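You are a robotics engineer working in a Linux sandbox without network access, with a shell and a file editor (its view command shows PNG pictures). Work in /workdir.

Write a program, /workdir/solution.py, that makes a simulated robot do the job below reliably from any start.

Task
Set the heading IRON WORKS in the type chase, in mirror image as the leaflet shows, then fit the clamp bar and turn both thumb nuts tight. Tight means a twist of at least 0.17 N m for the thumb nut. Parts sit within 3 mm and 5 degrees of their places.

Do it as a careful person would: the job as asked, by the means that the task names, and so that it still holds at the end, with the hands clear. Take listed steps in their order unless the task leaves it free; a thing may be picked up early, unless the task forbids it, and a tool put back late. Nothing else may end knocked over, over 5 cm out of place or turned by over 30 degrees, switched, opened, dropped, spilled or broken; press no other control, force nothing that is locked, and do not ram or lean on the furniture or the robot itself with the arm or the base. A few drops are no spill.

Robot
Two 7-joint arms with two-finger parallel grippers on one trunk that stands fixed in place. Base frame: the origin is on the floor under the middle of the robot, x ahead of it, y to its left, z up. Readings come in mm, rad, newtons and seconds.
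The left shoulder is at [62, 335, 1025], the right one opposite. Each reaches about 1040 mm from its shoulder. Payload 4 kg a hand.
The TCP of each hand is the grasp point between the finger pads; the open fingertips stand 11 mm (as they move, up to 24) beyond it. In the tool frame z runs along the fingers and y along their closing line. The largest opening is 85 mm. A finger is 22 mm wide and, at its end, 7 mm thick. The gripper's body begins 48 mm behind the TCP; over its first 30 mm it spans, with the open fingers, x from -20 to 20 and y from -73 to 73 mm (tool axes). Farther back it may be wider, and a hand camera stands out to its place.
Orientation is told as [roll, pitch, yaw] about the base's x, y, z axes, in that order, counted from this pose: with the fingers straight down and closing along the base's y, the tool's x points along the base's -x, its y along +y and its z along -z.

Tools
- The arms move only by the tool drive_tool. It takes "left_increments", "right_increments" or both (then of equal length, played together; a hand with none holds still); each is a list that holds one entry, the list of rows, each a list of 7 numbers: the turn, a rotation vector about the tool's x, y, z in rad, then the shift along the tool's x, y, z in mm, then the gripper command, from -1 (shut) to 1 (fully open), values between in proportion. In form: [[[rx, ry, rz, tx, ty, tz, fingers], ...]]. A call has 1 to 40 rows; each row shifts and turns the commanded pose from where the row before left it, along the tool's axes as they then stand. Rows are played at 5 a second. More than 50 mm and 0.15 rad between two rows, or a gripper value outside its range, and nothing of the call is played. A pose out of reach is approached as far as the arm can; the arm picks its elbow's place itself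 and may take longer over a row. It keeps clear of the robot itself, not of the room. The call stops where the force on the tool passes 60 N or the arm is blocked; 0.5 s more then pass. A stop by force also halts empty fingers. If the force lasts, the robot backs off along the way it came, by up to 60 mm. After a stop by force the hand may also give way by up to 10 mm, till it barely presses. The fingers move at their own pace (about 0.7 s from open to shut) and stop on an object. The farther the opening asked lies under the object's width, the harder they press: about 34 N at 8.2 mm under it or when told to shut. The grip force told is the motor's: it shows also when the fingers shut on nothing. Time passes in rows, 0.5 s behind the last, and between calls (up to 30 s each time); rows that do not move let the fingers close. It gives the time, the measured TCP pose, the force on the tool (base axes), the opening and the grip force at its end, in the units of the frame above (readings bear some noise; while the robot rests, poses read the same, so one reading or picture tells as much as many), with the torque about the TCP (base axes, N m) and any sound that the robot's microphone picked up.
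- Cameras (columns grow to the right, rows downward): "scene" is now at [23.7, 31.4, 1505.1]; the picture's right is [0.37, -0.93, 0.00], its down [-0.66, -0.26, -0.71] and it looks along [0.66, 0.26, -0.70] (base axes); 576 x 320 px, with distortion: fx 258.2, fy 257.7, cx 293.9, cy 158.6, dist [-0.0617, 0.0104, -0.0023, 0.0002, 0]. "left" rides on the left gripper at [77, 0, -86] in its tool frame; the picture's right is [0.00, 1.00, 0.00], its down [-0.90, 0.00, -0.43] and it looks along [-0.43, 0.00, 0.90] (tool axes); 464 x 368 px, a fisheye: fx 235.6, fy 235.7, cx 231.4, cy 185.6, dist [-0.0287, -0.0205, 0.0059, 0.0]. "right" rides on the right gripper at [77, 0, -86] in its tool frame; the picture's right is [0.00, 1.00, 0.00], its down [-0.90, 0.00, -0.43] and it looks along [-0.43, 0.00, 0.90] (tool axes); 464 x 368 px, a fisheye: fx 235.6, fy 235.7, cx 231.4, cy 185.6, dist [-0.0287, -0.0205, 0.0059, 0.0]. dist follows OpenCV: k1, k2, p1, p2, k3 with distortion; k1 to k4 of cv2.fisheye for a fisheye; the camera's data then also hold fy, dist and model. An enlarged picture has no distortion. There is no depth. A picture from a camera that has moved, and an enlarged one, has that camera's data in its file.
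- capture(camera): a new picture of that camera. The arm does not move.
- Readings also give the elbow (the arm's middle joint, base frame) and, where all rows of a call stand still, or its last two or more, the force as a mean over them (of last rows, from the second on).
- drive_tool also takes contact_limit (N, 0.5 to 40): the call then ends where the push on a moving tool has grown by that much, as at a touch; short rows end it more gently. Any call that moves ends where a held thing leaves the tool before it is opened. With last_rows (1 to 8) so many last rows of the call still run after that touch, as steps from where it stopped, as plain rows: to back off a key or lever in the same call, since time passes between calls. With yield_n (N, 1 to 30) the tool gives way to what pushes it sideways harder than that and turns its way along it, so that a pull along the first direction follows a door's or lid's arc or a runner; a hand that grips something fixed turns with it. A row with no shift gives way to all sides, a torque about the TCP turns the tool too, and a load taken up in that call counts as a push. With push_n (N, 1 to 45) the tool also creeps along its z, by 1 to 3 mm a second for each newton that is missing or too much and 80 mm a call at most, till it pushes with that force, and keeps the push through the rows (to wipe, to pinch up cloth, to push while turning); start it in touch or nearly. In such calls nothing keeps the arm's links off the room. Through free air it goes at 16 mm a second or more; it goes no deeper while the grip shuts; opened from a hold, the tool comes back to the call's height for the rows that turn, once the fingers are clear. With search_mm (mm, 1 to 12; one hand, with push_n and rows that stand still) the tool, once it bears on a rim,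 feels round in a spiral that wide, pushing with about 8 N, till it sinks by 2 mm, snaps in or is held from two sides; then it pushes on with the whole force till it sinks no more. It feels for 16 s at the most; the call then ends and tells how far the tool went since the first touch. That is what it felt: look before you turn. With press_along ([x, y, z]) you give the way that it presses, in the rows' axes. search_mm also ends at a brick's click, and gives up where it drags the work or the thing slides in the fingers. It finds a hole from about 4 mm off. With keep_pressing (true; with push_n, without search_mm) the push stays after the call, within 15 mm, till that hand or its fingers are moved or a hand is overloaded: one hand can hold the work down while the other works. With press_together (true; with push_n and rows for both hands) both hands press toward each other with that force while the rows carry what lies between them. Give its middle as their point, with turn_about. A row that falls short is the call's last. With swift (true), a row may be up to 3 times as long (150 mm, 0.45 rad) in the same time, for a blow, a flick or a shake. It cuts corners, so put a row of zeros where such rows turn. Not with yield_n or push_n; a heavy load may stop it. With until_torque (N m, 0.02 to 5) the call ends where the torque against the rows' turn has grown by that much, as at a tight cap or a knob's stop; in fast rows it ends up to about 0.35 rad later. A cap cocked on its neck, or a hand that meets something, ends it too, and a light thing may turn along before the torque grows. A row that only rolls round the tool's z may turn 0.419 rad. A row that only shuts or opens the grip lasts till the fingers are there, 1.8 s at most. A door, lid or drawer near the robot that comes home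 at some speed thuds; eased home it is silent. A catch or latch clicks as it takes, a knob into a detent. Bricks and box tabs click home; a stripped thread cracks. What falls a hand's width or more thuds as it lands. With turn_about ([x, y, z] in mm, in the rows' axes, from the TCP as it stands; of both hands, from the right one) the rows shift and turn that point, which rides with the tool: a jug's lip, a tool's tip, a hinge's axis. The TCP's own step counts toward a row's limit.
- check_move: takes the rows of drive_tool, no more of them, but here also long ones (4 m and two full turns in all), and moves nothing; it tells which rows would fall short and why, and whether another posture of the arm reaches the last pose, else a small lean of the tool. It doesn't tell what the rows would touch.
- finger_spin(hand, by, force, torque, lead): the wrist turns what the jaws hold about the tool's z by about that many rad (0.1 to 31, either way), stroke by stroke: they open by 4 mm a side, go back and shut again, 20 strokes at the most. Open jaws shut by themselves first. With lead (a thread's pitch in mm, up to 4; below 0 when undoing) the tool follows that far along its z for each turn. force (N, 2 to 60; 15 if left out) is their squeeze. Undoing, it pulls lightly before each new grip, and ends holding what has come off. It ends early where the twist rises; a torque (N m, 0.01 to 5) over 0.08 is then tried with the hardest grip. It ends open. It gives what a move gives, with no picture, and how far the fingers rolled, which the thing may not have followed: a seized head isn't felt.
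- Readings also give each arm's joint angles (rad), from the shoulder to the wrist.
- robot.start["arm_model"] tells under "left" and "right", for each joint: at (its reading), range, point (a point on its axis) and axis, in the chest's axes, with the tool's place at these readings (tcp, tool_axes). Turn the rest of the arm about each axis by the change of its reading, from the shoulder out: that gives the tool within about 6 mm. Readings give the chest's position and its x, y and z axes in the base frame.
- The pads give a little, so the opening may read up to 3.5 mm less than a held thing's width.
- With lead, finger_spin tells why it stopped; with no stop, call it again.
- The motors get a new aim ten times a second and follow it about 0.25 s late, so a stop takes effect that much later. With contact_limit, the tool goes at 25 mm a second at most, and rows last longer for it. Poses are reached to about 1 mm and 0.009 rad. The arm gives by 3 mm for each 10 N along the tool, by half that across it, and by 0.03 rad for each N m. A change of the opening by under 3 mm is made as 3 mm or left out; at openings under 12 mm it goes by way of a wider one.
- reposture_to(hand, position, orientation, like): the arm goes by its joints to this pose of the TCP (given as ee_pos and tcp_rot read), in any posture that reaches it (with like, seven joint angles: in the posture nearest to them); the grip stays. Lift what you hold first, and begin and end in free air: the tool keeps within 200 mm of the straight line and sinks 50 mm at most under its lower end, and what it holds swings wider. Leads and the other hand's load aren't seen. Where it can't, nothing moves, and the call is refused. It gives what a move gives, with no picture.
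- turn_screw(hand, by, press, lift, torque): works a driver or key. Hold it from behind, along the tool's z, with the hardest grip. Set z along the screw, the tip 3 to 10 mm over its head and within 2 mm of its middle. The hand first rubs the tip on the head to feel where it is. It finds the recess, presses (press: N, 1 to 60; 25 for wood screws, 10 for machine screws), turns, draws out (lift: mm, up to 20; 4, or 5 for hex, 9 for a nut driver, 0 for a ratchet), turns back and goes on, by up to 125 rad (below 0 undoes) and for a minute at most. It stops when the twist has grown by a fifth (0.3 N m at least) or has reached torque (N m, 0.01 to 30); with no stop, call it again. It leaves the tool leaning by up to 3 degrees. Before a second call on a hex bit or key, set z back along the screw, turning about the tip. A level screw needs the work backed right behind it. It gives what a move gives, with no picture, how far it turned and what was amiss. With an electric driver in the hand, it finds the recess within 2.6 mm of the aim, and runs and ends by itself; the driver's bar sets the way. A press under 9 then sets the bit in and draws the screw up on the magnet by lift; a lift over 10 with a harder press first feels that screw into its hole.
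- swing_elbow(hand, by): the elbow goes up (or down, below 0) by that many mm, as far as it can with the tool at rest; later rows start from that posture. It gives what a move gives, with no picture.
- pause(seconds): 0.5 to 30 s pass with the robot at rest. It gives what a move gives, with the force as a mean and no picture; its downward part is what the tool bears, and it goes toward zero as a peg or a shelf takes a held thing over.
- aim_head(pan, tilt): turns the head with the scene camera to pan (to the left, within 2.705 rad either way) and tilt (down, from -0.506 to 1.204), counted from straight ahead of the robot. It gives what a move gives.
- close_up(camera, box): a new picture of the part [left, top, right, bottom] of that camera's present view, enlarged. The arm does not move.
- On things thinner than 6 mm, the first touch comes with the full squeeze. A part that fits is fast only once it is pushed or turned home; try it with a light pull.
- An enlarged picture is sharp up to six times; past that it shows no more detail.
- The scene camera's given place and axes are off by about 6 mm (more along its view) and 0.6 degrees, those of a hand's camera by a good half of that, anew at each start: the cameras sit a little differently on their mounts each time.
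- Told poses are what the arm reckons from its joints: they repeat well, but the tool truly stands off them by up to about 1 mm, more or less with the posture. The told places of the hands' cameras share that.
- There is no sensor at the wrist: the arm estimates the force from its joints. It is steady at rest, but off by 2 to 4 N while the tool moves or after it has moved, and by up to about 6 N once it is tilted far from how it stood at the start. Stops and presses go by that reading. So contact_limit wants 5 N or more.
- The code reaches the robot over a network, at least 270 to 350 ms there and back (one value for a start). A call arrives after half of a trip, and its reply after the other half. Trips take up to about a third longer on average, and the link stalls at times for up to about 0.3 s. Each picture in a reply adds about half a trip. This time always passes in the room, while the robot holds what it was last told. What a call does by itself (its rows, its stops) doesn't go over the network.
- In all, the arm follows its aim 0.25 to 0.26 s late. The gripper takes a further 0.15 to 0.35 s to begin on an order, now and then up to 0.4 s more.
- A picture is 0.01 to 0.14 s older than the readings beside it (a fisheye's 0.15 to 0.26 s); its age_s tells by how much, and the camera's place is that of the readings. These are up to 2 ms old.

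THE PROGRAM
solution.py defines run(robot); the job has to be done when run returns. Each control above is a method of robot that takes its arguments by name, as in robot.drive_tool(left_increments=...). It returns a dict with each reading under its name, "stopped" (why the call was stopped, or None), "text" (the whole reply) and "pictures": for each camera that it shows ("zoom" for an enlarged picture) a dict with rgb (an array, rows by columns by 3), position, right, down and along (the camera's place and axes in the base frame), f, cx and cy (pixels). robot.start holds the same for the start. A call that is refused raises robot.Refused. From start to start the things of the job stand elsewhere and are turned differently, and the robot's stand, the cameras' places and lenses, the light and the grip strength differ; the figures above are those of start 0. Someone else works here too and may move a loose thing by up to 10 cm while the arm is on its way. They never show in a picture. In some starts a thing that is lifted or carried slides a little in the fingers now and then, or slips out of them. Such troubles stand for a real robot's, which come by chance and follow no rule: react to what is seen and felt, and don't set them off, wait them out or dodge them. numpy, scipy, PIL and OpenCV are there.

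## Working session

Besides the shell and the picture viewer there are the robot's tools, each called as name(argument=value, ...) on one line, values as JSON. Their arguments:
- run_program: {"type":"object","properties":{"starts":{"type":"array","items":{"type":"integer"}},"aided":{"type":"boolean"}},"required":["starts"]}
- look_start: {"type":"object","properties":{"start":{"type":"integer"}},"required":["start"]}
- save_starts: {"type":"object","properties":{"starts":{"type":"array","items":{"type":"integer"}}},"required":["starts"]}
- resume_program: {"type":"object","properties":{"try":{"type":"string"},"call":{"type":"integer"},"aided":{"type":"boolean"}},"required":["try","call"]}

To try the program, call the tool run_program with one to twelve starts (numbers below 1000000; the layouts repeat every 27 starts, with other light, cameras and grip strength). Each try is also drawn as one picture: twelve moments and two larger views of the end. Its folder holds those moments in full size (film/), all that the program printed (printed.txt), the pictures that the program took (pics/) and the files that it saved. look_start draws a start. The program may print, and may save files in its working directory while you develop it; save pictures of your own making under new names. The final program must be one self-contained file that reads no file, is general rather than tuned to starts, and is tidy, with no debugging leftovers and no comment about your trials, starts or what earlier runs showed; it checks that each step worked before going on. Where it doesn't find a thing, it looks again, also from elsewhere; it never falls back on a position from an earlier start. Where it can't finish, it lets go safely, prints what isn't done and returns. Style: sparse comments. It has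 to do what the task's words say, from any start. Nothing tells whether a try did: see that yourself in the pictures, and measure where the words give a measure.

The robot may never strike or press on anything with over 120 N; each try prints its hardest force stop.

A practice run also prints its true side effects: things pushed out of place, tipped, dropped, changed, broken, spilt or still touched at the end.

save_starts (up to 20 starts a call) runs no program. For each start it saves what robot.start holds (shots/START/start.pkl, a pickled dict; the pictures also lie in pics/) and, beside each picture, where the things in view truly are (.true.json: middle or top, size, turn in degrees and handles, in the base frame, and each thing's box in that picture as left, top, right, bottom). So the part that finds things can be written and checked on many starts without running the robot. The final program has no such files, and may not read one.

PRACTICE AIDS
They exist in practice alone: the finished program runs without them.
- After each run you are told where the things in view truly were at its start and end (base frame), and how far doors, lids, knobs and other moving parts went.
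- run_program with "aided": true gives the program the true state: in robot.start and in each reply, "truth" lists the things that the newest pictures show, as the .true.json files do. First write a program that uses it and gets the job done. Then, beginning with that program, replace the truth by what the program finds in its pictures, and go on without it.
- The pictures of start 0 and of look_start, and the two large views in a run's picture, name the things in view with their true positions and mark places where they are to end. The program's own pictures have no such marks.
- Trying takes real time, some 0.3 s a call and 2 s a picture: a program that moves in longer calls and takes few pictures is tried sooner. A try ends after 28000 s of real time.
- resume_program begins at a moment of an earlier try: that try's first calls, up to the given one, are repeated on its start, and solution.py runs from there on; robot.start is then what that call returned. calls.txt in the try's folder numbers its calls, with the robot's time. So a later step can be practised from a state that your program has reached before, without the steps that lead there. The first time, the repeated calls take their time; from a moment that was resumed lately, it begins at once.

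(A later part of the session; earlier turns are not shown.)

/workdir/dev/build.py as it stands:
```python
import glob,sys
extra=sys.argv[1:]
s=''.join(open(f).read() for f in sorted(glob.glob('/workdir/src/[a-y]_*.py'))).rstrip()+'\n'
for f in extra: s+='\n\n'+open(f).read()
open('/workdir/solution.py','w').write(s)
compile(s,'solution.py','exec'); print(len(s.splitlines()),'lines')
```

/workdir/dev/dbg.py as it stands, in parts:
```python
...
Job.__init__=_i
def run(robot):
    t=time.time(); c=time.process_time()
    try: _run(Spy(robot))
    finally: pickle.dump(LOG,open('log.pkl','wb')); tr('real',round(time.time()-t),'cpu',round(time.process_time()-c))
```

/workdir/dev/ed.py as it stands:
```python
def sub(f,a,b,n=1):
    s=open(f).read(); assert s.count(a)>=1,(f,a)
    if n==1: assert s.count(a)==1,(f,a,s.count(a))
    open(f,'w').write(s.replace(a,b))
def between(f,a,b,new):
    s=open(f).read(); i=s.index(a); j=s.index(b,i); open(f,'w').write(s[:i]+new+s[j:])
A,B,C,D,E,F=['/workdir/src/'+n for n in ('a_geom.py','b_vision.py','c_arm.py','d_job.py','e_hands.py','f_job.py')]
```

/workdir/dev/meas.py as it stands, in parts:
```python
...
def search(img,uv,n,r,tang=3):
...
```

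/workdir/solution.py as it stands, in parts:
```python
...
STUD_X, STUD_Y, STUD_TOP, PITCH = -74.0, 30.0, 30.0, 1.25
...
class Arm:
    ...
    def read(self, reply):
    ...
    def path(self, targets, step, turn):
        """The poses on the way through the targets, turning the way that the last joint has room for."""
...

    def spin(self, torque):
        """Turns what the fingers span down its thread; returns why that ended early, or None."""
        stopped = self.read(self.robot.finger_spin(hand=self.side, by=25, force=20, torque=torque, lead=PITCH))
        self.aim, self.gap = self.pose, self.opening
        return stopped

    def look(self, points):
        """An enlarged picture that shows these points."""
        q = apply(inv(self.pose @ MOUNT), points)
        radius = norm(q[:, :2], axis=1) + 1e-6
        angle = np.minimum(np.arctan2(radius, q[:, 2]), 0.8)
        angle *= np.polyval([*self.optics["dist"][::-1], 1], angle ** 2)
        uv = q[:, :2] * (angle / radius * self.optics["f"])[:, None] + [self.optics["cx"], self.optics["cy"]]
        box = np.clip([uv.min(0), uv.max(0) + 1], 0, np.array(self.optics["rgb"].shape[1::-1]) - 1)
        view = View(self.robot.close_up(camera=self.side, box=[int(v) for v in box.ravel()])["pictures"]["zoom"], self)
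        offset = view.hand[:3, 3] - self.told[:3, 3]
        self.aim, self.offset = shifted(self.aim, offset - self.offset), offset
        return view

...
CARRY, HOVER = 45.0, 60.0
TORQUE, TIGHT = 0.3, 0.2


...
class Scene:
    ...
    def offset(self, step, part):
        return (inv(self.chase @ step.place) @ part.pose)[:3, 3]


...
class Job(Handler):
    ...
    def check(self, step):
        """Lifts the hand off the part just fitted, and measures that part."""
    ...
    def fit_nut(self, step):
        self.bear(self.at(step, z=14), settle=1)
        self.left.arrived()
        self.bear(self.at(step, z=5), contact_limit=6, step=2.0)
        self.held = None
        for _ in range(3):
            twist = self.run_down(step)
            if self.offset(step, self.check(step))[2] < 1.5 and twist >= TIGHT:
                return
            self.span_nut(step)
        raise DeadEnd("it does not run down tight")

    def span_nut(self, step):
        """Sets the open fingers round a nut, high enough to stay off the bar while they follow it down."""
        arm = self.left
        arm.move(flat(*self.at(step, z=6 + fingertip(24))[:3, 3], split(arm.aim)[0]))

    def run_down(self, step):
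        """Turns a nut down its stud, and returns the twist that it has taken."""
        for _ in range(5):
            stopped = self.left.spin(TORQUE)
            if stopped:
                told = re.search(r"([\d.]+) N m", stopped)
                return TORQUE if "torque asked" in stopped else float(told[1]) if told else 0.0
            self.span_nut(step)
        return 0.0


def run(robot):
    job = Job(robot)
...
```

```bash
cd /workdir; cat src/b_vision.py
```

```text
# ---------------------------------------------------------------- pictures

class View:
    """An enlarged picture from a hand camera. arm.lens is that camera's offset from its told place."""

    def __init__(self, picture, arm):
        self.rgb = picture["rgb"].astype(np.float32)
        self.smooth = cv2.GaussianBlur(self.rgb, (0, 0), 0.7)
        self.K = np.array([[picture["f"], 0, picture["cx"]], [0, picture["f"], picture["cy"]], [0, 0, 1]])
        self.told = frame(picture["position"])
        u, _, v = np.linalg.svd(np.stack([picture[k] for k in ("right", "down", "along")], 1))
        self.told[:3, :3] = u @ v
        self.hand = self.told @ inv(MOUNT)
        self.arm, self.opening = arm, arm.opening
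        self.wood = wood_colour(self.smooth)

    @property
    def camera(self):
        return self.told @ nudge(self.arm.lens)

    def pixels(self, points):
        q = points @ self.K.T
        return q[:, :2] / np.maximum(q[:, 2:], 1e-3)

    def gripper(self):
        return [(self.hand, box) for box in gripper_boxes(self.opening)]

    def plan(self, plane, half, cover=(), step=1.0):
        """The picture as laid flat on a plane, and where that plane is in view."""
        to_camera = inv(self.camera)
        local = to_camera @ plane
        warp = self.K @ local[:3, [0, 1, 3]] @ np.array([[step, 0, -half], [0, step, -half], [0, 0, 1]])
        seen = np.ones(self.rgb.shape[:2], np.uint8)
        for pose, box in self.gripper() + list(cover):
            outline = cv2.convexHull(self.pixels(apply(to_camera @ pose, corners(box))).astype(np.int32))
            cv2.fillConvexPoly(seen, outline, 0)
        size = (int(2 * half / step) + 1,) * 2
        blur = cv2.GaussianBlur(self.rgb, (0, 0), max(0.4, 0.4 * step * self.K[0, 0] / abs(local[2, 3])))
        image = cv2.warpPerspective(blur, warp, size, flags=cv2.INTER_LINEAR | cv2.WARP_INVERSE_MAP,
                                    borderMode=cv2.BORDER_REPLICATE)
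        seen = cv2.warpPerspective(cv2.erode(seen, np.ones((3, 3))), warp, size,
                                   flags=cv2.INTER_NEAREST | cv2.WARP_INVERSE_MAP)
        rows, columns = np.indices(size)
        return image, (seen > 0) & (warp[2, 0] * columns + warp[2, 1] * rows + warp[2, 2] > 0)


def hues(rgb):
    log = np.log(rgb + 10)
    return log[..., 0] - log[..., 1], log[..., 1] - log[..., 2]


def wood_colour(rgb):
    pixels = rgb[::4, ::4].reshape(-1, 3)
    red, yellow = hues(pixels)
    warmth = red + yellow
    bright = pixels[:, 0] > 0.4 * np.percentile(pixels[:, 0], 90)
    return np.median(pixels[bright & (warmth >= 0.7 * np.percentile(warmth[bright], 85))], axis=0)


def features(image, wood):
    """Maps that are near 0 on the table and near 1 on each sort of part."""
    red, yellow = hues(image)
    wood_red, wood_yellow = hues(wood)
    red, yellow = red - wood_red, yellow - wood_yellow
    warm = np.clip(image[..., 0] - 0.8 * image[..., 2], 0, None) / (wood[0] - 0.8 * wood[2])
    cold = np.clip(-(red + yellow) / max(wood_red + wood_yellow, 0.3), -0.2, 1.3)
    return dict(ink=-np.log(warm + 0.35), cold=cold, red=np.clip(red / 0.25, -0.3, 1.2),
                yellow=np.clip((yellow - red) / 0.5, -0.3, 1.2), wood=(cold < 0.55) & (warm > 0.12))


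# ---------------------------------------------------------------- fitting shapes to edges

def hidden(points, eye, box):
    way = eye - points
    way[abs(way) < 1e-9] = 1e-9
    a, b = (np.add(box[0], 0.35) - points) / way, (np.subtract(box[1], 0.35) - points) / way
    near, far = np.minimum(a, b).max(1), np.maximum(a, b).min(1)
    return (near < far) & (far > 0) & (near < 1)


def facing(samples, one, two):
    """Which edge samples show, given how far the two faces of each are turned to the eye."""
    return np.choose(samples[:, 12].astype(int),
                     [np.maximum(one, two) > 0.1, np.minimum(one, two) > 0.1, (one > 0.1) & (two <= 0.1)])


def visible_samples(view, shape, local, cover):
    """local: the shape's pose in the camera frame; cover: (pose, box) pairs that may hide it."""
    s = shape.samples
    eye = inv(local)[:3, 3]
    way = eye - s[:, :3]
    way /= norm(way, axis=1)[:, None]
    keep = facing(s, (way * s[:, 6:9]).sum(1), (way * s[:, 9:12]).sum(1))
    uv = view.pixels(apply(local, s[:, :3]))
    keep &= (uv > 4).all(1) & (uv < np.array(view.rgb.shape[1::-1]) - 5).all(1)
    s = s[keep]
    for box in shape.solids:
        s = s[~hidden(s[:, :3], eye, box)]
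    for pose, box in cover:
        there = inv(pose) @ view.camera
        s = s[~hidden(apply(there @ local, s[:, :3]), there[:3, 3], box)]
    return s


def edge_profiles(view, uv, normal, reach):
    """Offsets (pixels) across each predicted edge point, the colour step at each, and its peaks."""
    offsets = np.arange(-np.ceil(reach) - 2, np.ceil(reach) + 2.1, 0.5)
    profile = 0
    for side in (-2, -1, 0, 1, 2):
        at = (uv + side * normal[:, ::-1] * [-1, 1])[:, None] + offsets[None, :, None] * normal[:, None]
        profile = profile + cv2.remap(view.smooth, at.astype(np.float32), None, cv2.INTER_LINEAR,
                                      borderMode=cv2.BORDER_REPLICATE) / 5
    slope = norm(profile[:, 2:] - profile[:, :-2], axis=2) / (profile[:, 1:-1].mean(2) + 40)
    return offsets[2:-2], slope, slope[:, 1:-1] * (slope[:, 1:-1] > slope[:, :-2]) * (slope[:, 1:-1] >= slope[:, 2:])


def sureness(step):
    return np.clip(step / 0.05 - 0.2, 0, 1)


def find_edges(view, uv, normal, reach):
    """Offset (pixels) and sureness of the best colour step across each predicted edge point."""
    offsets, slope, peaks = edge_profiles(view, uv, normal, reach)
    best = (np.sqrt(peaks) * np.exp(-(offsets / reach) ** 2)).argmax(1)
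    rows = np.arange(len(uv))
    a, b, c = (slope[rows, best + k] for k in range(3))
    fine = np.clip(0.25 * (a - c) / np.minimum(a - 2 * b + c, -1e-9), -0.25, 0.25)
    return offsets[best] + fine, sureness(peaks[rows, best])


def predicted_edges(sights, x):
    """A sight is (view, shape, x -> pose in the camera frame, cover). For each one: the view, its pixels per mm,
    and the visible edge points' weights, pixels, normals and motions along those per unit of x."""
    for view, shape, place, cover in sights:
        local = place(x)
        s = visible_samples(view, shape, local, cover)
        if len(s):
            points = apply(local, s[:, :3])
            uv = view.pixels(points)
            normal = (view.pixels(apply(local, s[:, :3] + 0.1 * s[:, 3:6])) - uv)[:, ::-1] * [1, -1]
            normal /= norm(normal, axis=1)[:, None] + 1e-9
            jacobian = np.stack([((view.pixels(apply(place(x + d), s[:, :3])) - uv) * normal).sum(1) / 0.01
                                 for d in 0.01 * np.eye(len(x))], 1)
            yield view, view.K[0, 0] / np.median(points[:, 2]), s[:, 13], uv, normal, jacobian


def fit(sights, spread, reaches, start=0.0):
    """Robust least squares on edges. Returns x and the share of the visible edges that were found."""
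    spread = np.array(spread, float)
    x = start + np.zeros(len(spread))
    for reach in reaches:
        system, side = np.diag(spread ** -2), -x / spread ** 2
        found, expected = 0.0, 8.0
        for view, scale, worth, uv, normal, jacobian in predicted_edges(sights, x):
            window = max(reach * scale, 1.5)
            offset, sure = find_edges(view, uv, normal, window)
            weight = worth * sure / (1 + (offset / (0.45 * window)) ** 2) ** 2 / max(0.25 * scale, 0.7) ** 2
            system += jacobian.T @ (jacobian * weight[:, None])
            side += jacobian.T @ (weight * offset)
            found += (worth * sure) @ (abs(offset) < max(0.35 * scale, 0.8))
            expected += worth.sum()
        x = x + np.linalg.solve(system, side)
    return x, found / expected


def scan(sights, grid):
    """The point of a fine grid of small motions at which the most edges match."""
    total = np.zeros(len(grid))
    for view, scale, worth, uv, normal, jacobian in predicted_edges(sights, 0 * grid[0]):
        moves = np.float32(jacobian) @ np.float32(grid).T
        offsets, _, peaks = edge_profiles(view, uv, normal, min(abs(moves).max(), 20 * scale))
        match = ndimage.gaussian_filter1d(sureness(peaks), max(0.8 * scale, 1.5))
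        index = np.clip(2 * (moves - offsets[0]) + 0.5, 0, len(offsets) - 1).astype(np.int32)
        total += worth @ np.take_along_axis(match, index, 1)
    return grid[total.argmax()]


def best_fit(sights, spread, starts, coarse, fine):
    """Fits from several starts, as an edge is easily taken for its neighbour."""
    trials = sorted((fit(sights, spread, coarse, start) for start in starts), key=lambda trial: -trial[1])
    return max((fit(sights, spread, fine, x) for x, _ in trials[:3]), key=lambda trial: trial[1])


def guesses(x=(0,), y=(0,), z=(0,), pitch=(0,), yaw=(0,)):
    return np.array(list(itertools.product(x, y, z, [0.0], pitch, yaw)))


ON_TABLE = (5, 5, 0.05, 0.02, 0.02, 10)
UNKNOWN_HEIGHT = (5, 5, 10, 0.02, 0.02, 10)
ANY_POSE = (4, 4, 4, 20, 20, 20)
REACHES = (2.5, 2.0, 1.5, 1.0, 0.7, 0.6)


def refine(views, shape, pose, spread=ON_TABLE, cover=(), reaches=REACHES, middle=None, starts=None, grid=None):
    """The pose that fits the pictures best, and how well. spread is along and about the axes of middle."""
    if middle is None:
        middle = pose @ flat(z=shape.size[2] / 2)
    back = inv(middle) @ pose

    def sight(view):
        base = inv(view.camera) @ middle
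        return view, shape, lambda x: base @ nudge(x) @ back, view.gripper() + list(cover)

    sights = [sight(view) for view in views]
    if starts is not None:
        x, quality = best_fit(sights, spread, starts, (1.5, 1.2, 1, 0.8), (0.7, 0.6, 0.6))
    else:
        x, quality = fit(sights, spread, reaches, 0.0 if grid is None else scan(sights, grid))
    return middle @ nudge(x) @ back, quality


# ---------------------------------------------------------------- finding parts

def draw(contours, yaw, half, step=1.0):
    size = int(2 * half / step) + 1
    canvas = np.zeros((3 * size, 3 * size), np.uint8)
    turn = rotation((0, 0, yaw))[:2, :2]
    cv2.fillPoly(canvas, [np.rint(((np.array(c) @ turn.T + half) / step * 3 + 1) * 16).astype(np.int32)
                          for c in contours], 255, shift=4)
    return cv2.resize(canvas, (size, size), interpolation=cv2.INTER_AREA).astype(np.float32) / 255


def footprint(kind, grow=0.0):
    x, y = SHAPES[kind].size[:2] / 2 + grow
    return np.array(arc(0, 0, x, y, 0, 360) if kind == "nut" else [(-x, -y), (x, -y), (x, y), (-x, y)])


class Templates:
    """A stack of weighted patterns, correlated with a map round a point."""

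    def __init__(self, labels, patterns, weights, step=1.0):
        self.labels, self.step, self.size = labels, step, len(patterns[0])
        pattern = np.array([cv2.GaussianBlur(p, (0, 0), 0.6).ravel() for p in patterns])
        self.weight = np.array([w.ravel() for w in weights])
        self.first, self.second = self.weight * pattern, self.weight * pattern ** 2

    def match(self, feature, seen, centre, search):
        """For each kind: (correlation, contrast, kind, yaw, pixel) of its best placing."""
        span = (self.size + 2 * search,) * 2
        centre = np.rint(centre)
        mask = cv2.getRectSubPix(np.pad(seen, 1).astype(np.float32), span, tuple(centre + 1))
        value = cv2.getRectSubPix(feature.astype(np.float32), span, tuple(centre)) * mask
        m, v = (sliding_window_view(a, (self.size,) * 2).reshape(-1, self.size ** 2).T
                for a in (mask, value))
        n, t, f = self.weight @ m + 1e-3, self.first @ m, self.weight @ v
        cross = self.first @ v - t * f / n
        pattern_variance = self.second @ m - t * t / n + 1e-3
        score = cross / np.sqrt(np.maximum(pattern_variance * (self.weight @ (v * v) - f * f / n), 0) + 1e-3)
        score *= np.clip(n / self.weight.sum(1)[:, None] / 0.4 - 1, 0, 1)
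        best = {}
        for i, j in enumerate(score.argmax(1)):
            kind, yaw = self.labels[i]
            if kind not in best or score[i, j] > best[kind][0]:
                at = centre + np.array(divmod(j, 2 * search + 1))[::-1] - search
                best[kind] = (score[i, j], cross[i, j] / pattern_variance[i, j], kind, yaw, at)
        return sorted(best.values(), key=lambda hit: -hit[0])


def letter_templates():
    labels = [(k, yaw) for k in GLYPHS for yaw in np.arange(0, SHAPES[k].period - 0.01, PI / 30)]
    return Templates(labels, [draw(GLYPHS[k], yaw, 24) for k, yaw in labels],
                     [draw([footprint(k, 3 if k == "I" else 1.5)], yaw, 24) for k, yaw in labels])


def silhouette_templates(kind, slant, step):
    """slant: how far the foot of a part appears from its top, per mm of height."""
    size = SHAPES[kind].size
    half = step * np.ceil((norm(size[:2]) / 2 + norm(slant) * size[2] + 5 * step) / step)
    if kind == "nut":
        ring = draw([arc(0, 0, 11.2, 11.2, 0, 360), arc(0, 0, 4.2, 4.2, 360, 0)], 0, half)
        return Templates([(kind, 0)], [ring], [draw([footprint(kind, 4)], 0, half)])
    turns = np.arange(0, PI, PI / (36 if kind == "spacer" else 60))
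    patterns, weights = [], []
    for yaw in turns:
        top = footprint(kind) @ rotation((0, 0, yaw))[:2, :2].T
        hull = cv2.convexHull(np.vstack([top, top + slant * size[2]]).astype(np.float32))[:, 0]
        patterns.append(draw([hull], 0, half, step))
        weights.append(cv2.dilate(patterns[-1], cv2.getStructuringElement(cv2.MORPH_ELLIPSE, (11, 11))))
        if kind == "chase":
            weights[-1] -= draw([footprint(kind, -14)], yaw, half, step)
    return Templates([(kind, yaw) for yaw in turns], patterns, weights, step)


LETTERS = letter_templates()
# kind: feature, map step, least correlation, least contrast
LOOKS = dict(spacer=("red", 1.0, 0.6, 0.3), nut=("yellow", 1.0, 0.55, 0.25), bar=("cold", 2.0, 0.65, 0.4),
             chase=("cold", 4.0, 0.7, 0.5), letter=("ink", 1.0, 0.62, 0.2))


def peaks_of(response, least, spacing):
    top = (response == ndimage.maximum_filter(response, spacing)) & (response > least)
    return sorted(np.argwhere(top)[:, ::-1].astype(float), key=lambda p: -response[int(p[1]), int(p[0])])


def find(view, sort, around, radius, cover=(), table=None, spread=ON_TABLE):
    """Upright parts of one sort within radius of a pose on the plane that they stand on, best first."""
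    name, step, least, contrast = LOOKS[sort]
    size = SHAPES["W" if sort == "letter" else sort].size
    top = size[2] + (RELIEF / 2 if sort == "letter" else 0)
    half = step * np.ceil((radius + norm(size[:2]) / 2 + 25) / step)
    plane = around @ flat(z=top)
    image, seen = view.plan(plane, half, cover, step)
    maps = features(image, view.wood)
    feature = maps[name]

    def mean(values, sigma):
        return (cv2.GaussianBlur((values * seen).astype(np.float32), (0, 0), sigma / step)
                / (cv2.GaussianBlur(seen.astype(np.float32), (0, 0), sigma / step) + 0.05))

    if sort == "letter":
        response, floor = mean(feature - mean(feature, 16), 5), 0.05
    elif sort == "chase":
        filled = ndimage.grey_closing(feature, 9)
        response, floor = mean(filled, 35) - 0.5 * mean(filled, 90), 0.2
    else:
        response, floor = mean(feature, size[0] / 4), 0.7 * contrast
    among_wood = mean(maps["wood"], max(18, size[0])) > 0.35
    eye = (inv(plane) @ view.camera)[:3, 3]
    parts = []
    for peak in peaks_of(response * among_wood * seen, floor, int(max(13, size[0] / 2) / step))[:40]:
        spot = peak * step - half
        if norm(spot) > radius + size[0] / 3 or (table and not table.margin(apply(around, (*spot, 0)))):
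            continue
        templates = LETTERS if sort == "letter" else silhouette_templates(
            sort, (eye[:2] - spot) / (eye[2] + size[2]), step)
        hits = templates.match(feature, seen, peak, 11)
        options = []
        for score, strength, kind, yaw, at in hits[:3]:
            if score > max(least, hits[0][0] - 0.1) and strength > contrast:
                guess = around @ flat(*(at * step - half), 0, yaw)
                if sort == "bar":
                    turns, how = [PI * reversed_bar(view, guess)], dict(starts=guesses((0, 1.5, 3), range(-4, 5, 2)))
                else:
                    turns, how = [0, PI] if sort == "chase" else [0], dict(reaches=(1.5 * step,) * 2 + REACHES[1:])
                fits = [refine([view], SHAPES[kind], guess @ flat(yaw=turn), spread, cover, **how) for turn in turns]
                options += [Part(kind, pose, (score + quality) / 2) for pose, quality in fits]
        parts += sorted(options, key=lambda part: -part.score)[:1]
    return distinct([part for part in parts if sort != "letter" or inked(view, part)])


def ink_levels(view, kind, pose):
    """How dark a letter's face is, and how much darker the letter itself."""
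    image, _ = view.plan(pose @ flat(z=BODY + 2), 20)
    ink = features(image, view.wood)["ink"]
    glyph = draw(GLYPHS[kind], 0, 20)
    face = ink[(draw([footprint(kind, -0.5)], 0, 20) > 0.5) & (cv2.dilate(glyph, np.ones((3, 3))) < 0.3)].mean()
    return face, ink[glyph > 0.9].mean() - face


def inked(view, part):
    """Tells a letter on a light face from a shadow of much the same shape."""
    face, contrast = ink_levels(view, part.kind, part.pose)
    return face < (0.03 if part.kind == "I" else 0.3) and contrast > 0.45


def reversed_bar(view, pose):
    """Whether the red edge of a bar lies on the other side than this pose has it."""
    image, seen = view.plan(pose @ flat(z=10), 48)
    red = np.where(seen, hues(image)[0], -1)
    near, far = (red[:, 48 + side * np.arange(16, 28)].max(1) for side in (1, -1))
    return np.percentile(far, 70) > np.percentile(near, 70)


def overlap(a, b):
    def inside(p, q):
        return box_distance(apply(inv(q.pose), p.centre), q.shape.box) < p.shape.size.min() / 2 - 3
    return inside(a, b) or inside(b, a)


def distinct(parts):
    kept = []
    for part in sorted(parts, key=lambda p: -p.score):
        if not any(overlap(part, other) for other in kept):
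            kept.append(part)
    return kept


def sort_of(kind):
    return "letter" if kind in GLYPHS else kind


def edge_maps(view, scale):
    """For eight directions, whether an edge runs that way near each pixel of the shrunken picture."""
    small = cv2.resize(view.smooth, None, fx=2 * scale, fy=2 * scale, interpolation=cv2.INTER_AREA)
    dx, dy = (cv2.Sobel(small, cv2.CV_32F, *order) / 8 for order in ((1, 0), (0, 1)))
    slopes = np.array([norm(dy * np.cos(a) - dx * np.sin(a), axis=2) for a in np.arange(8) * PI / 8])
    slopes /= small.mean(2) + 40
    steepest = slopes.max(0) + 1e-6
    maps = np.clip(steepest / 0.04 - 0.3, 0, 1) * (slopes / steepest) ** 10
    maps = np.array([cv2.resize(cv2.dilate(m.astype(np.float32), np.ones((3, 3))), None, fx=0.5, fy=0.5,
                                interpolation=cv2.INTER_AREA) for m in maps])
    return ndimage.gaussian_filter(maps - 0.5 * maps.mean(0), (0, 0.5, 0.5))


def orientations(kind):
    ups = np.array([d for d in itertools.product(range(-3, 4), repeat=3) if max(np.abs(d)) == 3], float)
    if kind == "nut":
        ups = np.array([(np.sin(a), 0, np.cos(a)) for a in np.arange(7) * PI / 12])
    elif kind == "bar":
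        ups = np.array([(x, y, 1) for x in np.arange(-5, 6) / 6 for y in np.arange(-4, 5) / 9])
    elif SHAPES[kind].period < 2 * PI:
        ups = ups[ups[:, 1] >= 0]
    turns = np.arange(0, 2 * PI - 0.01, PI / (30 if kind == "bar" else 12))
    return np.array([flat(yaw=turn)[:3, :3] @ righting(up)[:3, :3] for up in ups for turn in turns])


def edge_scores(view, kind, turns, centres):
    """How well the edges of a part match a picture, for each orientation and each of some nearby centres."""
    to_camera = inv(view.camera)
    middle = centres.mean(0)
    uv = view.pixels(apply(to_camera, middle + np.vstack([np.zeros(3), np.eye(3)])))
    scale = apply(to_camera, middle)[2] / view.K[0, 0] / 1.6
    project = scale * (uv[1:] - uv[0]).T @ turns
    s = SHAPES[kind].samples
    eye = view.camera[:3, 3] - middle
    eye = eye / norm(eye) @ turns
    weight = facing(s, eye @ s[:, 6:9].T, eye @ s[:, 9:12].T) * np.where(s[:, 12] == EITHER, 1, 0.4)
    weight /= weight.sum(1, keepdims=True) + 10
    offset = np.rint(project @ (s[:, :3] - centre_of(kind)[:3, 3]).T).astype(int)
    tangent = project @ s[:, 3:6].T
    direction = np.rint(np.arctan2(tangent[:, 1], tangent[:, 0]) * 8 / PI).astype(int) % 8
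    half = abs(offset).max()
    size = 2 * half + 1
    cell = (direction * size + offset[:, 1] + half) * size + offset[:, 0] + half
    used = np.nonzero(weight)
    templates = sparse.csr_matrix((weight[used].astype(np.float32), (used[0], cell[used])), (len(turns), 8 * size ** 2))
    maps = edge_maps(view, scale)
    at = np.rint((view.pixels(apply(to_camera, centres)) + 0.5) * scale - 0.5).astype(int)
    at, back = np.unique(np.clip(at, 0, np.array(maps.shape[:0:-1]) - 1), axis=0, return_inverse=True)
    windows = sliding_window_view(np.pad(maps, ((0, 0), (half, half), (half, half))), (size, size), (1, 2))
    return (templates @ np.moveaxis(windows[:, at[:, 1], at[:, 0]], 1, 3).reshape(-1, len(at)))[:, back.ravel()]


def depth_in(points, solids):
    """How deep each point lies in the solids; below zero, about how far it is from them."""
    depths = []
    for pose, (low, high) in solids:
        local = apply(inv(pose), points)
        depths.append(np.minimum(local - low, high - local).min(-1))
    return np.max(depths, axis=0)


def find_fallen(views, kind, around, radius, solids):
    """A part that lies in any pose on or among the solids, within radius of a point on the table."""
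    size, turns = SHAPES[kind].size, orientations(kind)
    tile = np.mgrid[-19:20:2.0, -19:20:2.0, 4:52:2.5].reshape(3, -1).T
    hits = []
    for offset in np.mgrid[-200:201:40, -200:201:40, 0:1].reshape(3, -1).T:
        if norm(offset) > radius:
            continue
        centres = around + offset + tile
        gap = -depth_in(centres, solids)
        centres = centres[(gap > size.min() / 2 - 3) & (gap < norm(np.sort(size)[:2]) / 2 + 4)]
        if len(centres):
            scores = sum(edge_scores(view, kind, turns, centres) for view in views)
            hits += [(scores[i, j], turns[i], centres[j]) for i, j in enumerate(scores.argmax(1))]
    body = apply(inv(centre_of(kind)), SHAPES[kind].samples[::3, :3])
    tried, found = [], []
    for _, turn, centre in sorted(hits, key=lambda hit: -hit[0])[:3000]:
        if len(tried) < 80 and depth_in(body @ turn.T + centre, solids).max() < 5 and not any(
                norm(centre - c) < 5 and np.trace(turn.T @ t) > 2.85 for t, c in tried):
            tried.append((turn, centre))
            guess = frame(centre, rotation_vector(turn)) @ inv(centre_of(kind))
            pose, quality = refine(views, SHAPES[kind], guess, ANY_POSE, solids, (3, 2.5) + REACHES)
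            sunk = depth_in(apply(pose, SHAPES[kind].samples[:, :3]), solids).max()
            found.append(Part(kind, pose, quality - 0.1 * max(0, sunk - 2, -sunk - 2.5)))
    return sorted(found, key=lambda part: -part.score)


def table_level(views, aims):
    """The height at which neighbouring pictures of the table agree best."""
    def texture(view, plane):
        image, seen = view.plan(plane, 120, step=3.0)
        grey = np.log(image.mean(2) + 20)
        return np.clip(grey - cv2.GaussianBlur(grey, (0, 0), 3), -0.1, 0.1), seen

    def agreement(z):
        total = 0.0
        for i in range(len(views) - 1):
            plane = flat(*(aims[i] + aims[i + 1])[:2] / 2, z)
            (a, seen_a), (b, seen_b) = texture(views[i], plane), texture(views[i + 1], plane)
            a, b = a[seen_a & seen_b], b[seen_a & seen_b]
            total += a @ b / (norm(a) * norm(b) + 1)
        return total

    return max(aims[0][2] + np.arange(-120, 121, 6), key=agreement)


def pad_sights(views):
    return [(view, pad_shape(view.opening), lambda x: inv(MOUNT @ nudge(np.pad(x, (0, 3)))), []) for view in views]


def lens_by_pads(views):
    """Roughly how a camera sits on its mount, by where it sees the finger pads."""
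    starts = itertools.product((-6, -2, 2, 6), (-6, -2, 2, 6), (-8, 0, 8))
    return np.pad(best_fit(pad_sights(views), (6, 6, 8), starts, (2.5, 2, 1.5, 1), (1, 0.7, 0.6))[0], (0, 3))


def calibrate(pad_views, chase_views, chase):
    """Fits how the camera sits on its mount together with the chase's pose; returns the quality and both."""
    def chase_at(x):
        return chase @ nudge([*x[6:9], 0, 0, x[9]])

    def sight(view):
        return view, SHAPES["chase"], lambda x: inv(view.told @ nudge(x)) @ chase_at(x), view.gripper()

    sights = pad_sights(pad_views) + [sight(view) for view in chase_views]
    rough = lens_by_pads(pad_views)
    starts = [np.array([*rough, *shift, 0]) for shift in itertools.product((-4, 0, 4), repeat=3)]
    for _ in range(4):
        x, quality = best_fit(sights, (5, 5, 6, 0.6, 0.6, 0.6, 8, 8, 10, 5), starts, (3, 2.5, 2, 1.5, 1),
                              (1.5, 1, 1, 0.7, 0.6, 0.6))
        chase = chase_at(x)
    return quality, x[:6], chase


class Table:
    """Where the table top is bare or holds only parts, and how far that is from what stands behind it."""
    STEP, HALF = 4.0, 700.0

    def __init__(self, views, middle, chase):
        self.middle = middle
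        wood = False
        for view in views:
            image, seen = view.plan(middle, self.HALF, step=self.STEP)
            maps = features(image, view.wood)
            wood = wood | (seen & maps["wood"] & (maps["cold"] < 0.3))
        top = cv2.morphologyEx(wood.astype(np.uint8), cv2.MORPH_OPEN, np.ones((3, 3)))
        cv2.fillConvexPoly(top, self.cells(apply(chase, np.pad(footprint("chase", 8), ((0, 0), (0, 1))))), 1)
        labels = ndimage.label(top)[0]
        top = (labels == labels[tuple(self.cells(chase[:3, 3])[::-1])]).astype(np.uint8)
        top = ndimage.binary_fill_holes(cv2.morphologyEx(top, cv2.MORPH_CLOSE, np.ones((13, 13))))
        self.inside = ndimage.distance_transform_edt(top) * self.STEP
        behind = ~top & np.maximum.accumulate(top, axis=1)
        self.room = (ndimage.distance_transform_edt(~behind) - ndimage.distance_transform_edt(behind)) * self.STEP

    def cells(self, points):
        at = (np.asarray(points)[..., :2] - self.middle[:2, 3] + self.HALF) / self.STEP
        return np.clip(np.rint(at), 0, 2 * self.HALF / self.STEP).astype(np.int32)

    def margin(self, points):
        return self.inside[tuple(self.cells(points).T[::-1])]

    def room_at(self, points):
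        """Leaflet stands recede from their feet, so there is more room higher up."""
        recess = np.interp(points[:, 2] - self.middle[2, 3], (0, 160, 285, 330), (0, 40, 40, 400))
        return self.room[tuple(self.cells(points).T[::-1])] + recess
```

```bash
cd /workdir; cat > /tmp/p.py <<'EOF'
import sys; sys.path.insert(0,'dev')
from ed import *
sub(D,"TORQUE, TIGHT = 0.3, 0.2\n","TWISTS = (0.3,) * 6 + (0.25, 0.22, 0.2, 0.2)\n")
between(C,"    def spin(self, torque):","    def look(self, points):",'''    def spin(self, torque):
        """Turns what the fingers span down its thread; returns the twist at which that ended, if any."""
        stopped = self.read(self.robot.finger_spin(hand=self.side, by=25, force=20, torque=torque, lead=PITCH)) or ""
        self.aim, self.gap = self.pose, self.opening
        told = re.search(r"([\\d.]+) N m", stopped)
        return torque if "torque asked" in stopped else float(told[1]) if told else 0.0

''')
sub(F,'''            twist = self.run_down(step)
            if self.offset(step, self.check(step))[2] < 1.5 and twist >= TIGHT:
''','''            tight = self.run_down(step)
            if self.offset(step, self.check(step))[2] < 1.5 and tight:
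''')
between(F,"    def run_down(self, step):","def run(robot):",'''    def run_down(self, step):
        """Turns a nut until it has twice withstood the twist, which eases off if the fingers keep slipping."""
        stops = 0
        for torque in TWISTS:
            stops += self.left.spin(torque) >= TWISTS[-1]
            if stops == 2:
                return True
            self.span_nut(step)
        return False


''')
EOF
python /tmp/p.py; python dev/build.py dev/dbg.py; awk 'length>120{print FILENAME": "FNR": "length}' src/*.py; python -m pyflakes solution.py 2>&1 | head; for n in 111 115 116 117 119 121 122 123 124 126 127 128 129 130 131 132 134 160; do echo -n "$n:$((n%27)) "; done
```

```text
1975 lines
src/d_job.py: 188: 127
src/e_hands.py: 127: 124
python3.13: No module named pyflakes
111:3 115:7 116:8 117:9 119:11 121:13 122:14 123:15 124:16 126:18 127:19 128:20 129:21 130:22 131:23 132:24 134:26 160:25 
```

run_program(starts=[160,111,115,116,117,119])

```text
start 160: the program ran to its end; ended at 1175 s after 389 calls; force stops 0; side effects: none; picture: runs/024_start160/film.png
truly, at the start (base frame, mm): type chase middle [739.0, 184.0, 755.0], turned 174.0 degrees; spacing block middle [612.0, 285.0, 749.0], turned -107.0 degrees; letter i block middle [585.0, 191.0, 752.0], turned -49.0 degrees; letter r block middle [768.0, 305.0, 752.0], turned -134.0 degrees; letter o block middle [735.0, -66.0, 752.0], turned 120.0 degrees; letter n block middle [640.0, 431.0, 752.0], turned -109.0 degrees; spacing block middle [730.0, 377.0, 749.0], turned -118.0 degrees; letter w block middle [724.0, 6.0, 752.0], turned 86.0 degrees; letter o block middle [727.0, 450.0, 752.0], turned -97.0 degrees; letter r block middle [624.0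, 540.0, 752.0], turned -113.0 degrees; letter k block middle [587.0, 358.0, 752.0], turned -2.0 degrees; letter s block middle [694.0, 285.0, 752.0], turned -106.0 degrees; clamp bar middle [596.0, -173.0, 745.0], turned 119.0 degrees; thumb nut middle [552.0, -56.0, 746.0], turned 152.0 degrees; thumb nut middle [661.0, -15.0, 746.0], turned 48.0 degrees; chalk pack middle [670.0, -515.0, 750.0], turned 0.0 degrees
truly, at the end (base frame, mm): type chase middle [732.0, 197.0, 755.0], turned 174.0 degrees; spacing block middle [762.0, 172.0, 759.0], turned 174.0 degrees; letter i block middle [670.0, 181.0, 762.0], turned -6.0 degrees; letter r block middle [687.0, 180.0, 762.0], turned 174.0 degrees; letter o block middle [697.0, 223.0, 762.0], turned 174.0 degrees; letter n block middle [738.0, 174.0, 762.0], turned 174.0 degrees; spacing block middle [654.0, 183.0, 759.0], turned 174.0 degrees; letter w block middle [667.0, 226.0, 762.0], turned 174.0 degrees; letter o block middle [711.0, 177.0, 762.0], turned -6.0 degrees; letter r block middle [721.0, 220.0, 762.0], turned 174.0 degrees; letter k block middle [744.0, 218.0, 762.0], turned 174.0 degrees; letter s block middle [766.0, 216.0, 762.0], turned 174.0 degrees; clamp bar middle [798.0, 190.0, 755.0], turned 174.0 degrees; thumb nut middle [809.0, 219.0, 766.0], turned 169.0 degrees; thumb nut middle [803.0, 159.0, 766.0], turned 46.0 degrees; chalk pack middle [670.0, -515.0, 750.0], turned 0.0 degrees
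O in line 1: it slipped out of the fingers; trying again
All is set and tight.

start 111: the program ran to its end; ended at 1503 s after 350 calls; force stops 0; side effects: none; picture: runs/024_start111/film.png
truly, at the start (base frame, mm): type chase middle [720.0, 246.0, 755.0], turned -90.0 degrees; spacing block middle [625.0, 349.0, 749.0], turned 125.0 degrees; letter i block middle [715.0, 402.0, 752.0], turned 106.0 degrees; letter r block middle [679.0, 447.0, 752.0], turned 83.0 degrees; letter o block middle [556.0, -5.0, 752.0], turned 124.0 degrees; letter n block middle [677.0, 611.0, 752.0], turned -66.0 degrees; spacing block middle [818.0, 415.0, 749.0], turned -98.0 degrees; letter w block middle [821.0, 231.0, 752.0], turned 66.0 degrees; letter o block middle [552.0, 317.0, 752.0], turned 20.0 degrees; letter r block middle [564.0, 375.0, 752.0], turned 111.0 degrees; letter k block middle [746.0, 101.0, 752.0], turned 61.0 degrees; letter s block middle [754.0, 455.0, 752.0], turned -6.0 degrees; clamp bar middle [662.0, -6.0, 745.0], turned 152.0 degrees; thumb nut middle [637.0, 100.0, 746.0], turned 39.0 degrees; thumb nut middle [671.0, -183.0, 746.0], turned -166.0 degrees; letter e block middle [690.0, 560.0, 752.0], turned -90.0 degrees
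truly, at the end (base frame, mm): type chase middle [720.0, 246.0, 755.0], turned -90.0 degrees; spacing block middle [742.0, 170.0, 759.0], turned -90.0 degrees; letter i block middle [743.0, 186.0, 762.0], turned 90.0 degrees; letter r block middle [743.0, 204.0, 762.0], turned -90.0 degrees; letter o block middle [743.0, 228.0, 762.0], turned -90.0 degrees; letter n block middle [743.0, 255.0, 762.0], turned 90.0 degrees; spacing block middle [742.0, 279.0, 759.0], turned -90.0 degrees; letter w block middle [697.0, 178.0, 762.0], turned -90.0 degrees; letter o block middle [697.0, 209.0, 762.0], turned -90.0 degrees; letter r block middle [697.0, 233.0, 762.0], turned -90.0 degrees; letter k block middle [697.0, 256.0, 762.0], turned -89.0 degrees; letter s block middle [698.0, 278.0, 762.0], turned -89.0 degrees; clamp bar middle [719.0, 313.0, 755.0], turned -90.0 degrees; thumb nut middle [750.0, 321.0, 766.0], turned 39.0 degrees; thumb nut middle [690.0, 321.0, 766.0], turned -153.0 degrees; chalk pack middle [670.0, -515.0, 750.0], turned 0.0 degrees
N in line 1: it slipped out of the fingers; trying again
clamp bar: it slipped out of the fingers; trying again
All is set and tight.

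start 115: the program ran to its end; ended at 1086 s after 324 calls; force stops 0; side effects: none; picture: runs/024_start115/film.png
truly, at the start (base frame, mm): type chase middle [722.0, 263.0, 755.0], turned 176.0 degrees; spacing block middle [720.0, 400.0, 749.0], turned 95.0 degrees; letter i block middle [647.0, 508.0, 752.0], turned 84.0 degrees; letter r block middle [793.0, 500.0, 752.0], turned -135.0 degrees; letter o block middle [576.0, 304.0, 752.0], turned 93.0 degrees; letter n block middle [643.0, 648.0, 752.0], turned -130.0 degrees; spacing block middle [596.0, 409.0, 749.0], turned -170.0 degrees; letter w block middle [583.0, 118.0, 752.0], turned -171.0 degrees; letter o block middle [774.0, 369.0, 752.0], turned 100.0 degrees; letter r block middle [555.0, 518.0, 752.0], turned -23.0 degrees; letter k block middle [668.0, 363.0, 752.0], turned 108.0 degrees; letter s block middle [572.0, 218.0, 752.0], turned -113.0 degrees; clamp bar middle [601.0, -103.0, 745.0], turned -148.0 degrees; thumb nut middle [694.0, 80.0, 746.0], turned -4.0 degrees; thumb nut middle [693.0, 24.0, 746.0], turned -39.0 degrees; letter e block middle [690.0, 560.0, 752.0], turned -90.0 degrees
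truly, at the end (base frame, mm): type chase middle [709.0, 262.0, 755.0], turned 176.0 degrees; spacing block middle [632.0, 246.0, 759.0], turned -4.0 degrees; letter i block middle [648.0, 244.0, 762.0], turned -4.0 degrees; letter r block middle [698.0, 285.0, 762.0], turned 176.0 degrees; letter o block middle [674.0, 287.0, 762.0], turned 176.0 degrees; letter n block middle [716.0, 239.0, 762.0], turned 176.0 degrees; spacing block middle [740.0, 238.0, 759.0], turned 176.0 degrees; letter w block middle [643.0, 290.0, 762.0], turned 176.0 degrees; letter o block middle [689.0, 241.0, 762.0], turned 176.0 degrees; letter r block middle [665.0, 243.0, 762.0], turned 176.0 degrees; letter k block middle [721.0, 284.0, 762.0], turned 176.0 degrees; letter s block middle [743.0, 282.0, 762.0], turned 176.0 degrees; clamp bar middle [776.0, 257.0, 755.0], turned 176.0 degrees; thumb nut middle [786.0, 287.0, 766.0], turned -3.0 degrees; thumb nut middle [781.0, 227.0, 766.0], turned -36.0 degrees; chalk pack middle [670.0, -515.0, 750.0], turned 0.0 degrees
R in line 2: it slipped out of the fingers; trying again
All is set and tight.

start 116: the program ran to its end; ended at 1033 s after 337 calls; force stops 0; side effects: none; picture: runs/024_start116/film.png
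truly, at the start (base frame, mm): type chase middle [747.0, 316.0, 755.0], turned -103.0 degrees; spacing block middle [645.0, 24.0, 749.0], turned 87.0 degrees; letter i block middle [600.0, 321.0, 752.0], turned -3.0 degrees; letter r block middle [629.0, 132.0, 752.0], turned 91.0 degrees; letter o block middle [577.0, 79.0, 752.0], turned -83.0 degrees; letter n block middle [640.0, 342.0, 752.0], turned -3.0 degrees; spacing block middle [608.0, 195.0, 749.0], turned 107.0 degrees; letter w block middle [714.0, -55.0, 752.0], turned 105.0 degrees; letter o block middle [549.0, 443.0, 752.0], turned -150.0 degrees; letter r block middle [638.0, 475.0, 752.0], turned 89.0 degrees; letter k block middle [611.0, 240.0, 752.0], turned -111.0 degrees; letter s block middle [775.0, 462.0, 752.0], turned 87.0 degrees; clamp bar middle [714.0, 93.0, 745.0], turned -179.0 degrees; thumb nut middle [796.0, 118.0, 746.0], turned -60.0 degrees; thumb nut middle [648.0, 90.0, 746.0], turned -85.0 degrees; chalk pack middle [670.0, -515.0, 750.0], turned 0.0 degrees
truly, at the end (base frame, mm): type chase middle [727.0, 317.0, 755.0], turned -103.0 degrees; spacing block middle [732.0, 238.0, 759.0], turned -103.0 degrees; letter i block middle [735.0, 254.0, 762.0], turned 77.0 degrees; letter r block middle [739.0, 271.0, 762.0], turned -103.0 degrees; letter o block middle [745.0, 294.0, 762.0], turned 77.0 degrees; letter n block middle [751.0, 321.0, 762.0], turned 77.0 degrees; spacing block middle [756.0, 344.0, 759.0], turned 77.0 degrees; letter w block middle [690.0, 257.0, 762.0], turned -103.0 degrees; letter o block middle [697.0, 287.0, 762.0], turned 77.0 degrees; letter r block middle [702.0, 310.0, 762.0], turned -103.0 degrees; letter k block middle [708.0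, 333.0, 762.0], turned -103.0 degrees; letter s block middle [713.0, 354.0, 762.0], turned 77.0 degrees; clamp bar middle [743.0, 382.0, 755.0], turned -103.0 degrees; thumb nut middle [715.0, 397.0, 766.0], turned -61.0 degrees; thumb nut middle [774.0, 383.0, 766.0], turned -76.0 degrees; chalk pack middle [670.0, -515.0, 750.0], turned 0.0 degrees
All is set and tight.

start 117: the program ran to its end; ended at 934 s after 313 calls; force stops 0; side effects: none; picture: runs/024_start117/film.png
truly, at the start (base frame, mm): type chase middle [591.0, 225.0, 755.0], turned -96.0 degrees; spacing block middle [530.0, 383.0, 749.0], turned 64.0 degrees; letter i block middle [736.0, 438.0, 752.0], turned -9.0 degrees; letter r block middle [709.0, 304.0, 752.0], turned 174.0 degrees; letter o block middle [723.0, 87.0, 752.0], turned 43.0 degrees; letter n block middle [750.0, 634.0, 752.0], turned 11.0 degrees; spacing block middle [651.0, 421.0, 749.0], turned -62.0 degrees; letter w block middle [810.0, 240.0, 752.0], turned -40.0 degrees; letter o block middle [696.0, 671.0, 752.0], turned -7.0 degrees; letter r block middle [681.0, 505.0, 752.0], turned -109.0 degrees; letter k block middle [745.0, 170.0, 752.0], turned -91.0 degrees; letter s block middle [624.0, 569.0, 752.0], turned -25.0 degrees; clamp bar middle [696.0, -46.0, 745.0], turned -16.0 degrees; thumb nut middle [602.0, -94.0, 746.0], turned 76.0 degrees; thumb nut middle [551.0, -47.0, 746.0], turned -77.0 degrees; letter e block middle [690.0, 560.0, 752.0], turned -90.0 degrees
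truly, at the end (base frame, mm): type chase middle [591.0, 225.0, 755.0], turned -96.0 degrees; spacing block middle [605.0, 147.0, 759.0], turned -96.0 degrees; letter i block middle [607.0, 163.0, 762.0], turned -96.0 degrees; letter r block middle [567.0, 214.0, 762.0], turned -96.0 degrees; letter o block middle [612.0, 204.0, 762.0], turned -96.0 degrees; letter n block middle [615.0, 231.0, 762.0], turned -96.0 degrees; spacing block middle [616.0, 255.0, 759.0], turned -96.0 degrees; letter w block middle [561.0, 160.0, 762.0], turned -96.0 degrees; letter o block middle [565.0, 191.0, 762.0], turned 84.0 degrees; letter r block middle [609.0, 180.0, 762.0], turned -96.0 degrees; letter k block middle [569.0, 237.0, 762.0], turned -96.0 degrees; letter s block middle [571.0, 260.0, 762.0], turned -96.0 degrees; clamp bar middle [597.0, 291.0, 755.0], turned -95.0 degrees; thumb nut middle [569.0, 302.0, 766.0], turned 108.0 degrees; thumb nut middle [628.0, 296.0, 766.0], turned -60.0 degrees; chalk pack middle [670.0, -515.0, 750.0], turned 0.0 degrees
All is set and tight.

start 119: the program ran to its end; ended at 1043 s after 319 calls; force stops 0; side effects: none; picture: runs/024_start119/film.png
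truly, at the start (base frame, mm): type chase middle [666.0, 256.0, 755.0], turned 102.0 degrees; spacing block middle [795.0, 129.0, 749.0], turned 52.0 degrees; letter i block middle [809.0, 380.0, 752.0], turned 84.0 degrees; letter r block middle [640.0, 606.0, 752.0], turned -70.0 degrees; letter o block middle [782.0, 237.0, 752.0], turned 151.0 degrees; letter n block middle [636.0, 513.0, 752.0], turned -85.0 degrees; spacing block middle [590.0, 621.0, 749.0], turned -165.0 degrees; letter w block middle [776.0, -87.0, 752.0], turned 81.0 degrees; letter o block middle [732.0, 428.0, 752.0], turned 67.0 degrees; letter r block middle [547.0, 477.0, 752.0], turned 83.0 degrees; letter k block middle [552.0, 101.0, 752.0], turned -43.0 degrees; letter s block middle [723.0, 482.0, 752.0], turned 73.0 degrees; clamp bar middle [642.0, 4.0, 745.0], turned 14.0 degrees; thumb nut middle [649.0, -115.0, 746.0], turned 60.0 degrees; thumb nut middle [553.0, 34.0, 746.0], turned 128.0 degrees; letter e block middle [690.0, 560.0, 752.0], turned -90.0 degrees
truly, at the end (base frame, mm): type chase middle [666.0, 256.0, 755.0], turned 102.0 degrees; spacing block middle [651.0, 220.0, 759.0], turned 102.0 degrees; letter i block middle [631.0, 310.0, 762.0], turned 102.0 degrees; letter r block middle [635.0, 293.0, 762.0], turned 102.0 degrees; letter o block middle [681.0, 297.0, 762.0], turned 102.0 degrees; letter n block middle [645.0, 243.0, 762.0], turned -78.0 degrees; spacing block middle [628.0, 326.0, 759.0], turned -78.0 degrees; letter w block middle [674.0, 327.0, 762.0], turned 102.0 degrees; letter o block middle [640.0, 270.0, 762.0], turned 102.0 degrees; letter r block middle [685.0, 274.0, 762.0], turned 102.0 degrees; letter k block middle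 [690.0, 251.0, 762.0], turned 102.0 degrees; letter s block middle [694.0, 229.0, 762.0], turned 102.0 degrees; clamp bar middle [679.0, 192.0, 755.0], turned 102.0 degrees; thumb nut middle [710.0, 190.0, 766.0], turned -102.0 degrees; thumb nut middle [651.0, 177.0, 766.0], turned 129.0 degrees; chalk pack middle [670.0, -515.0, 750.0], turned 0.0 degrees
All is set and tight.
```

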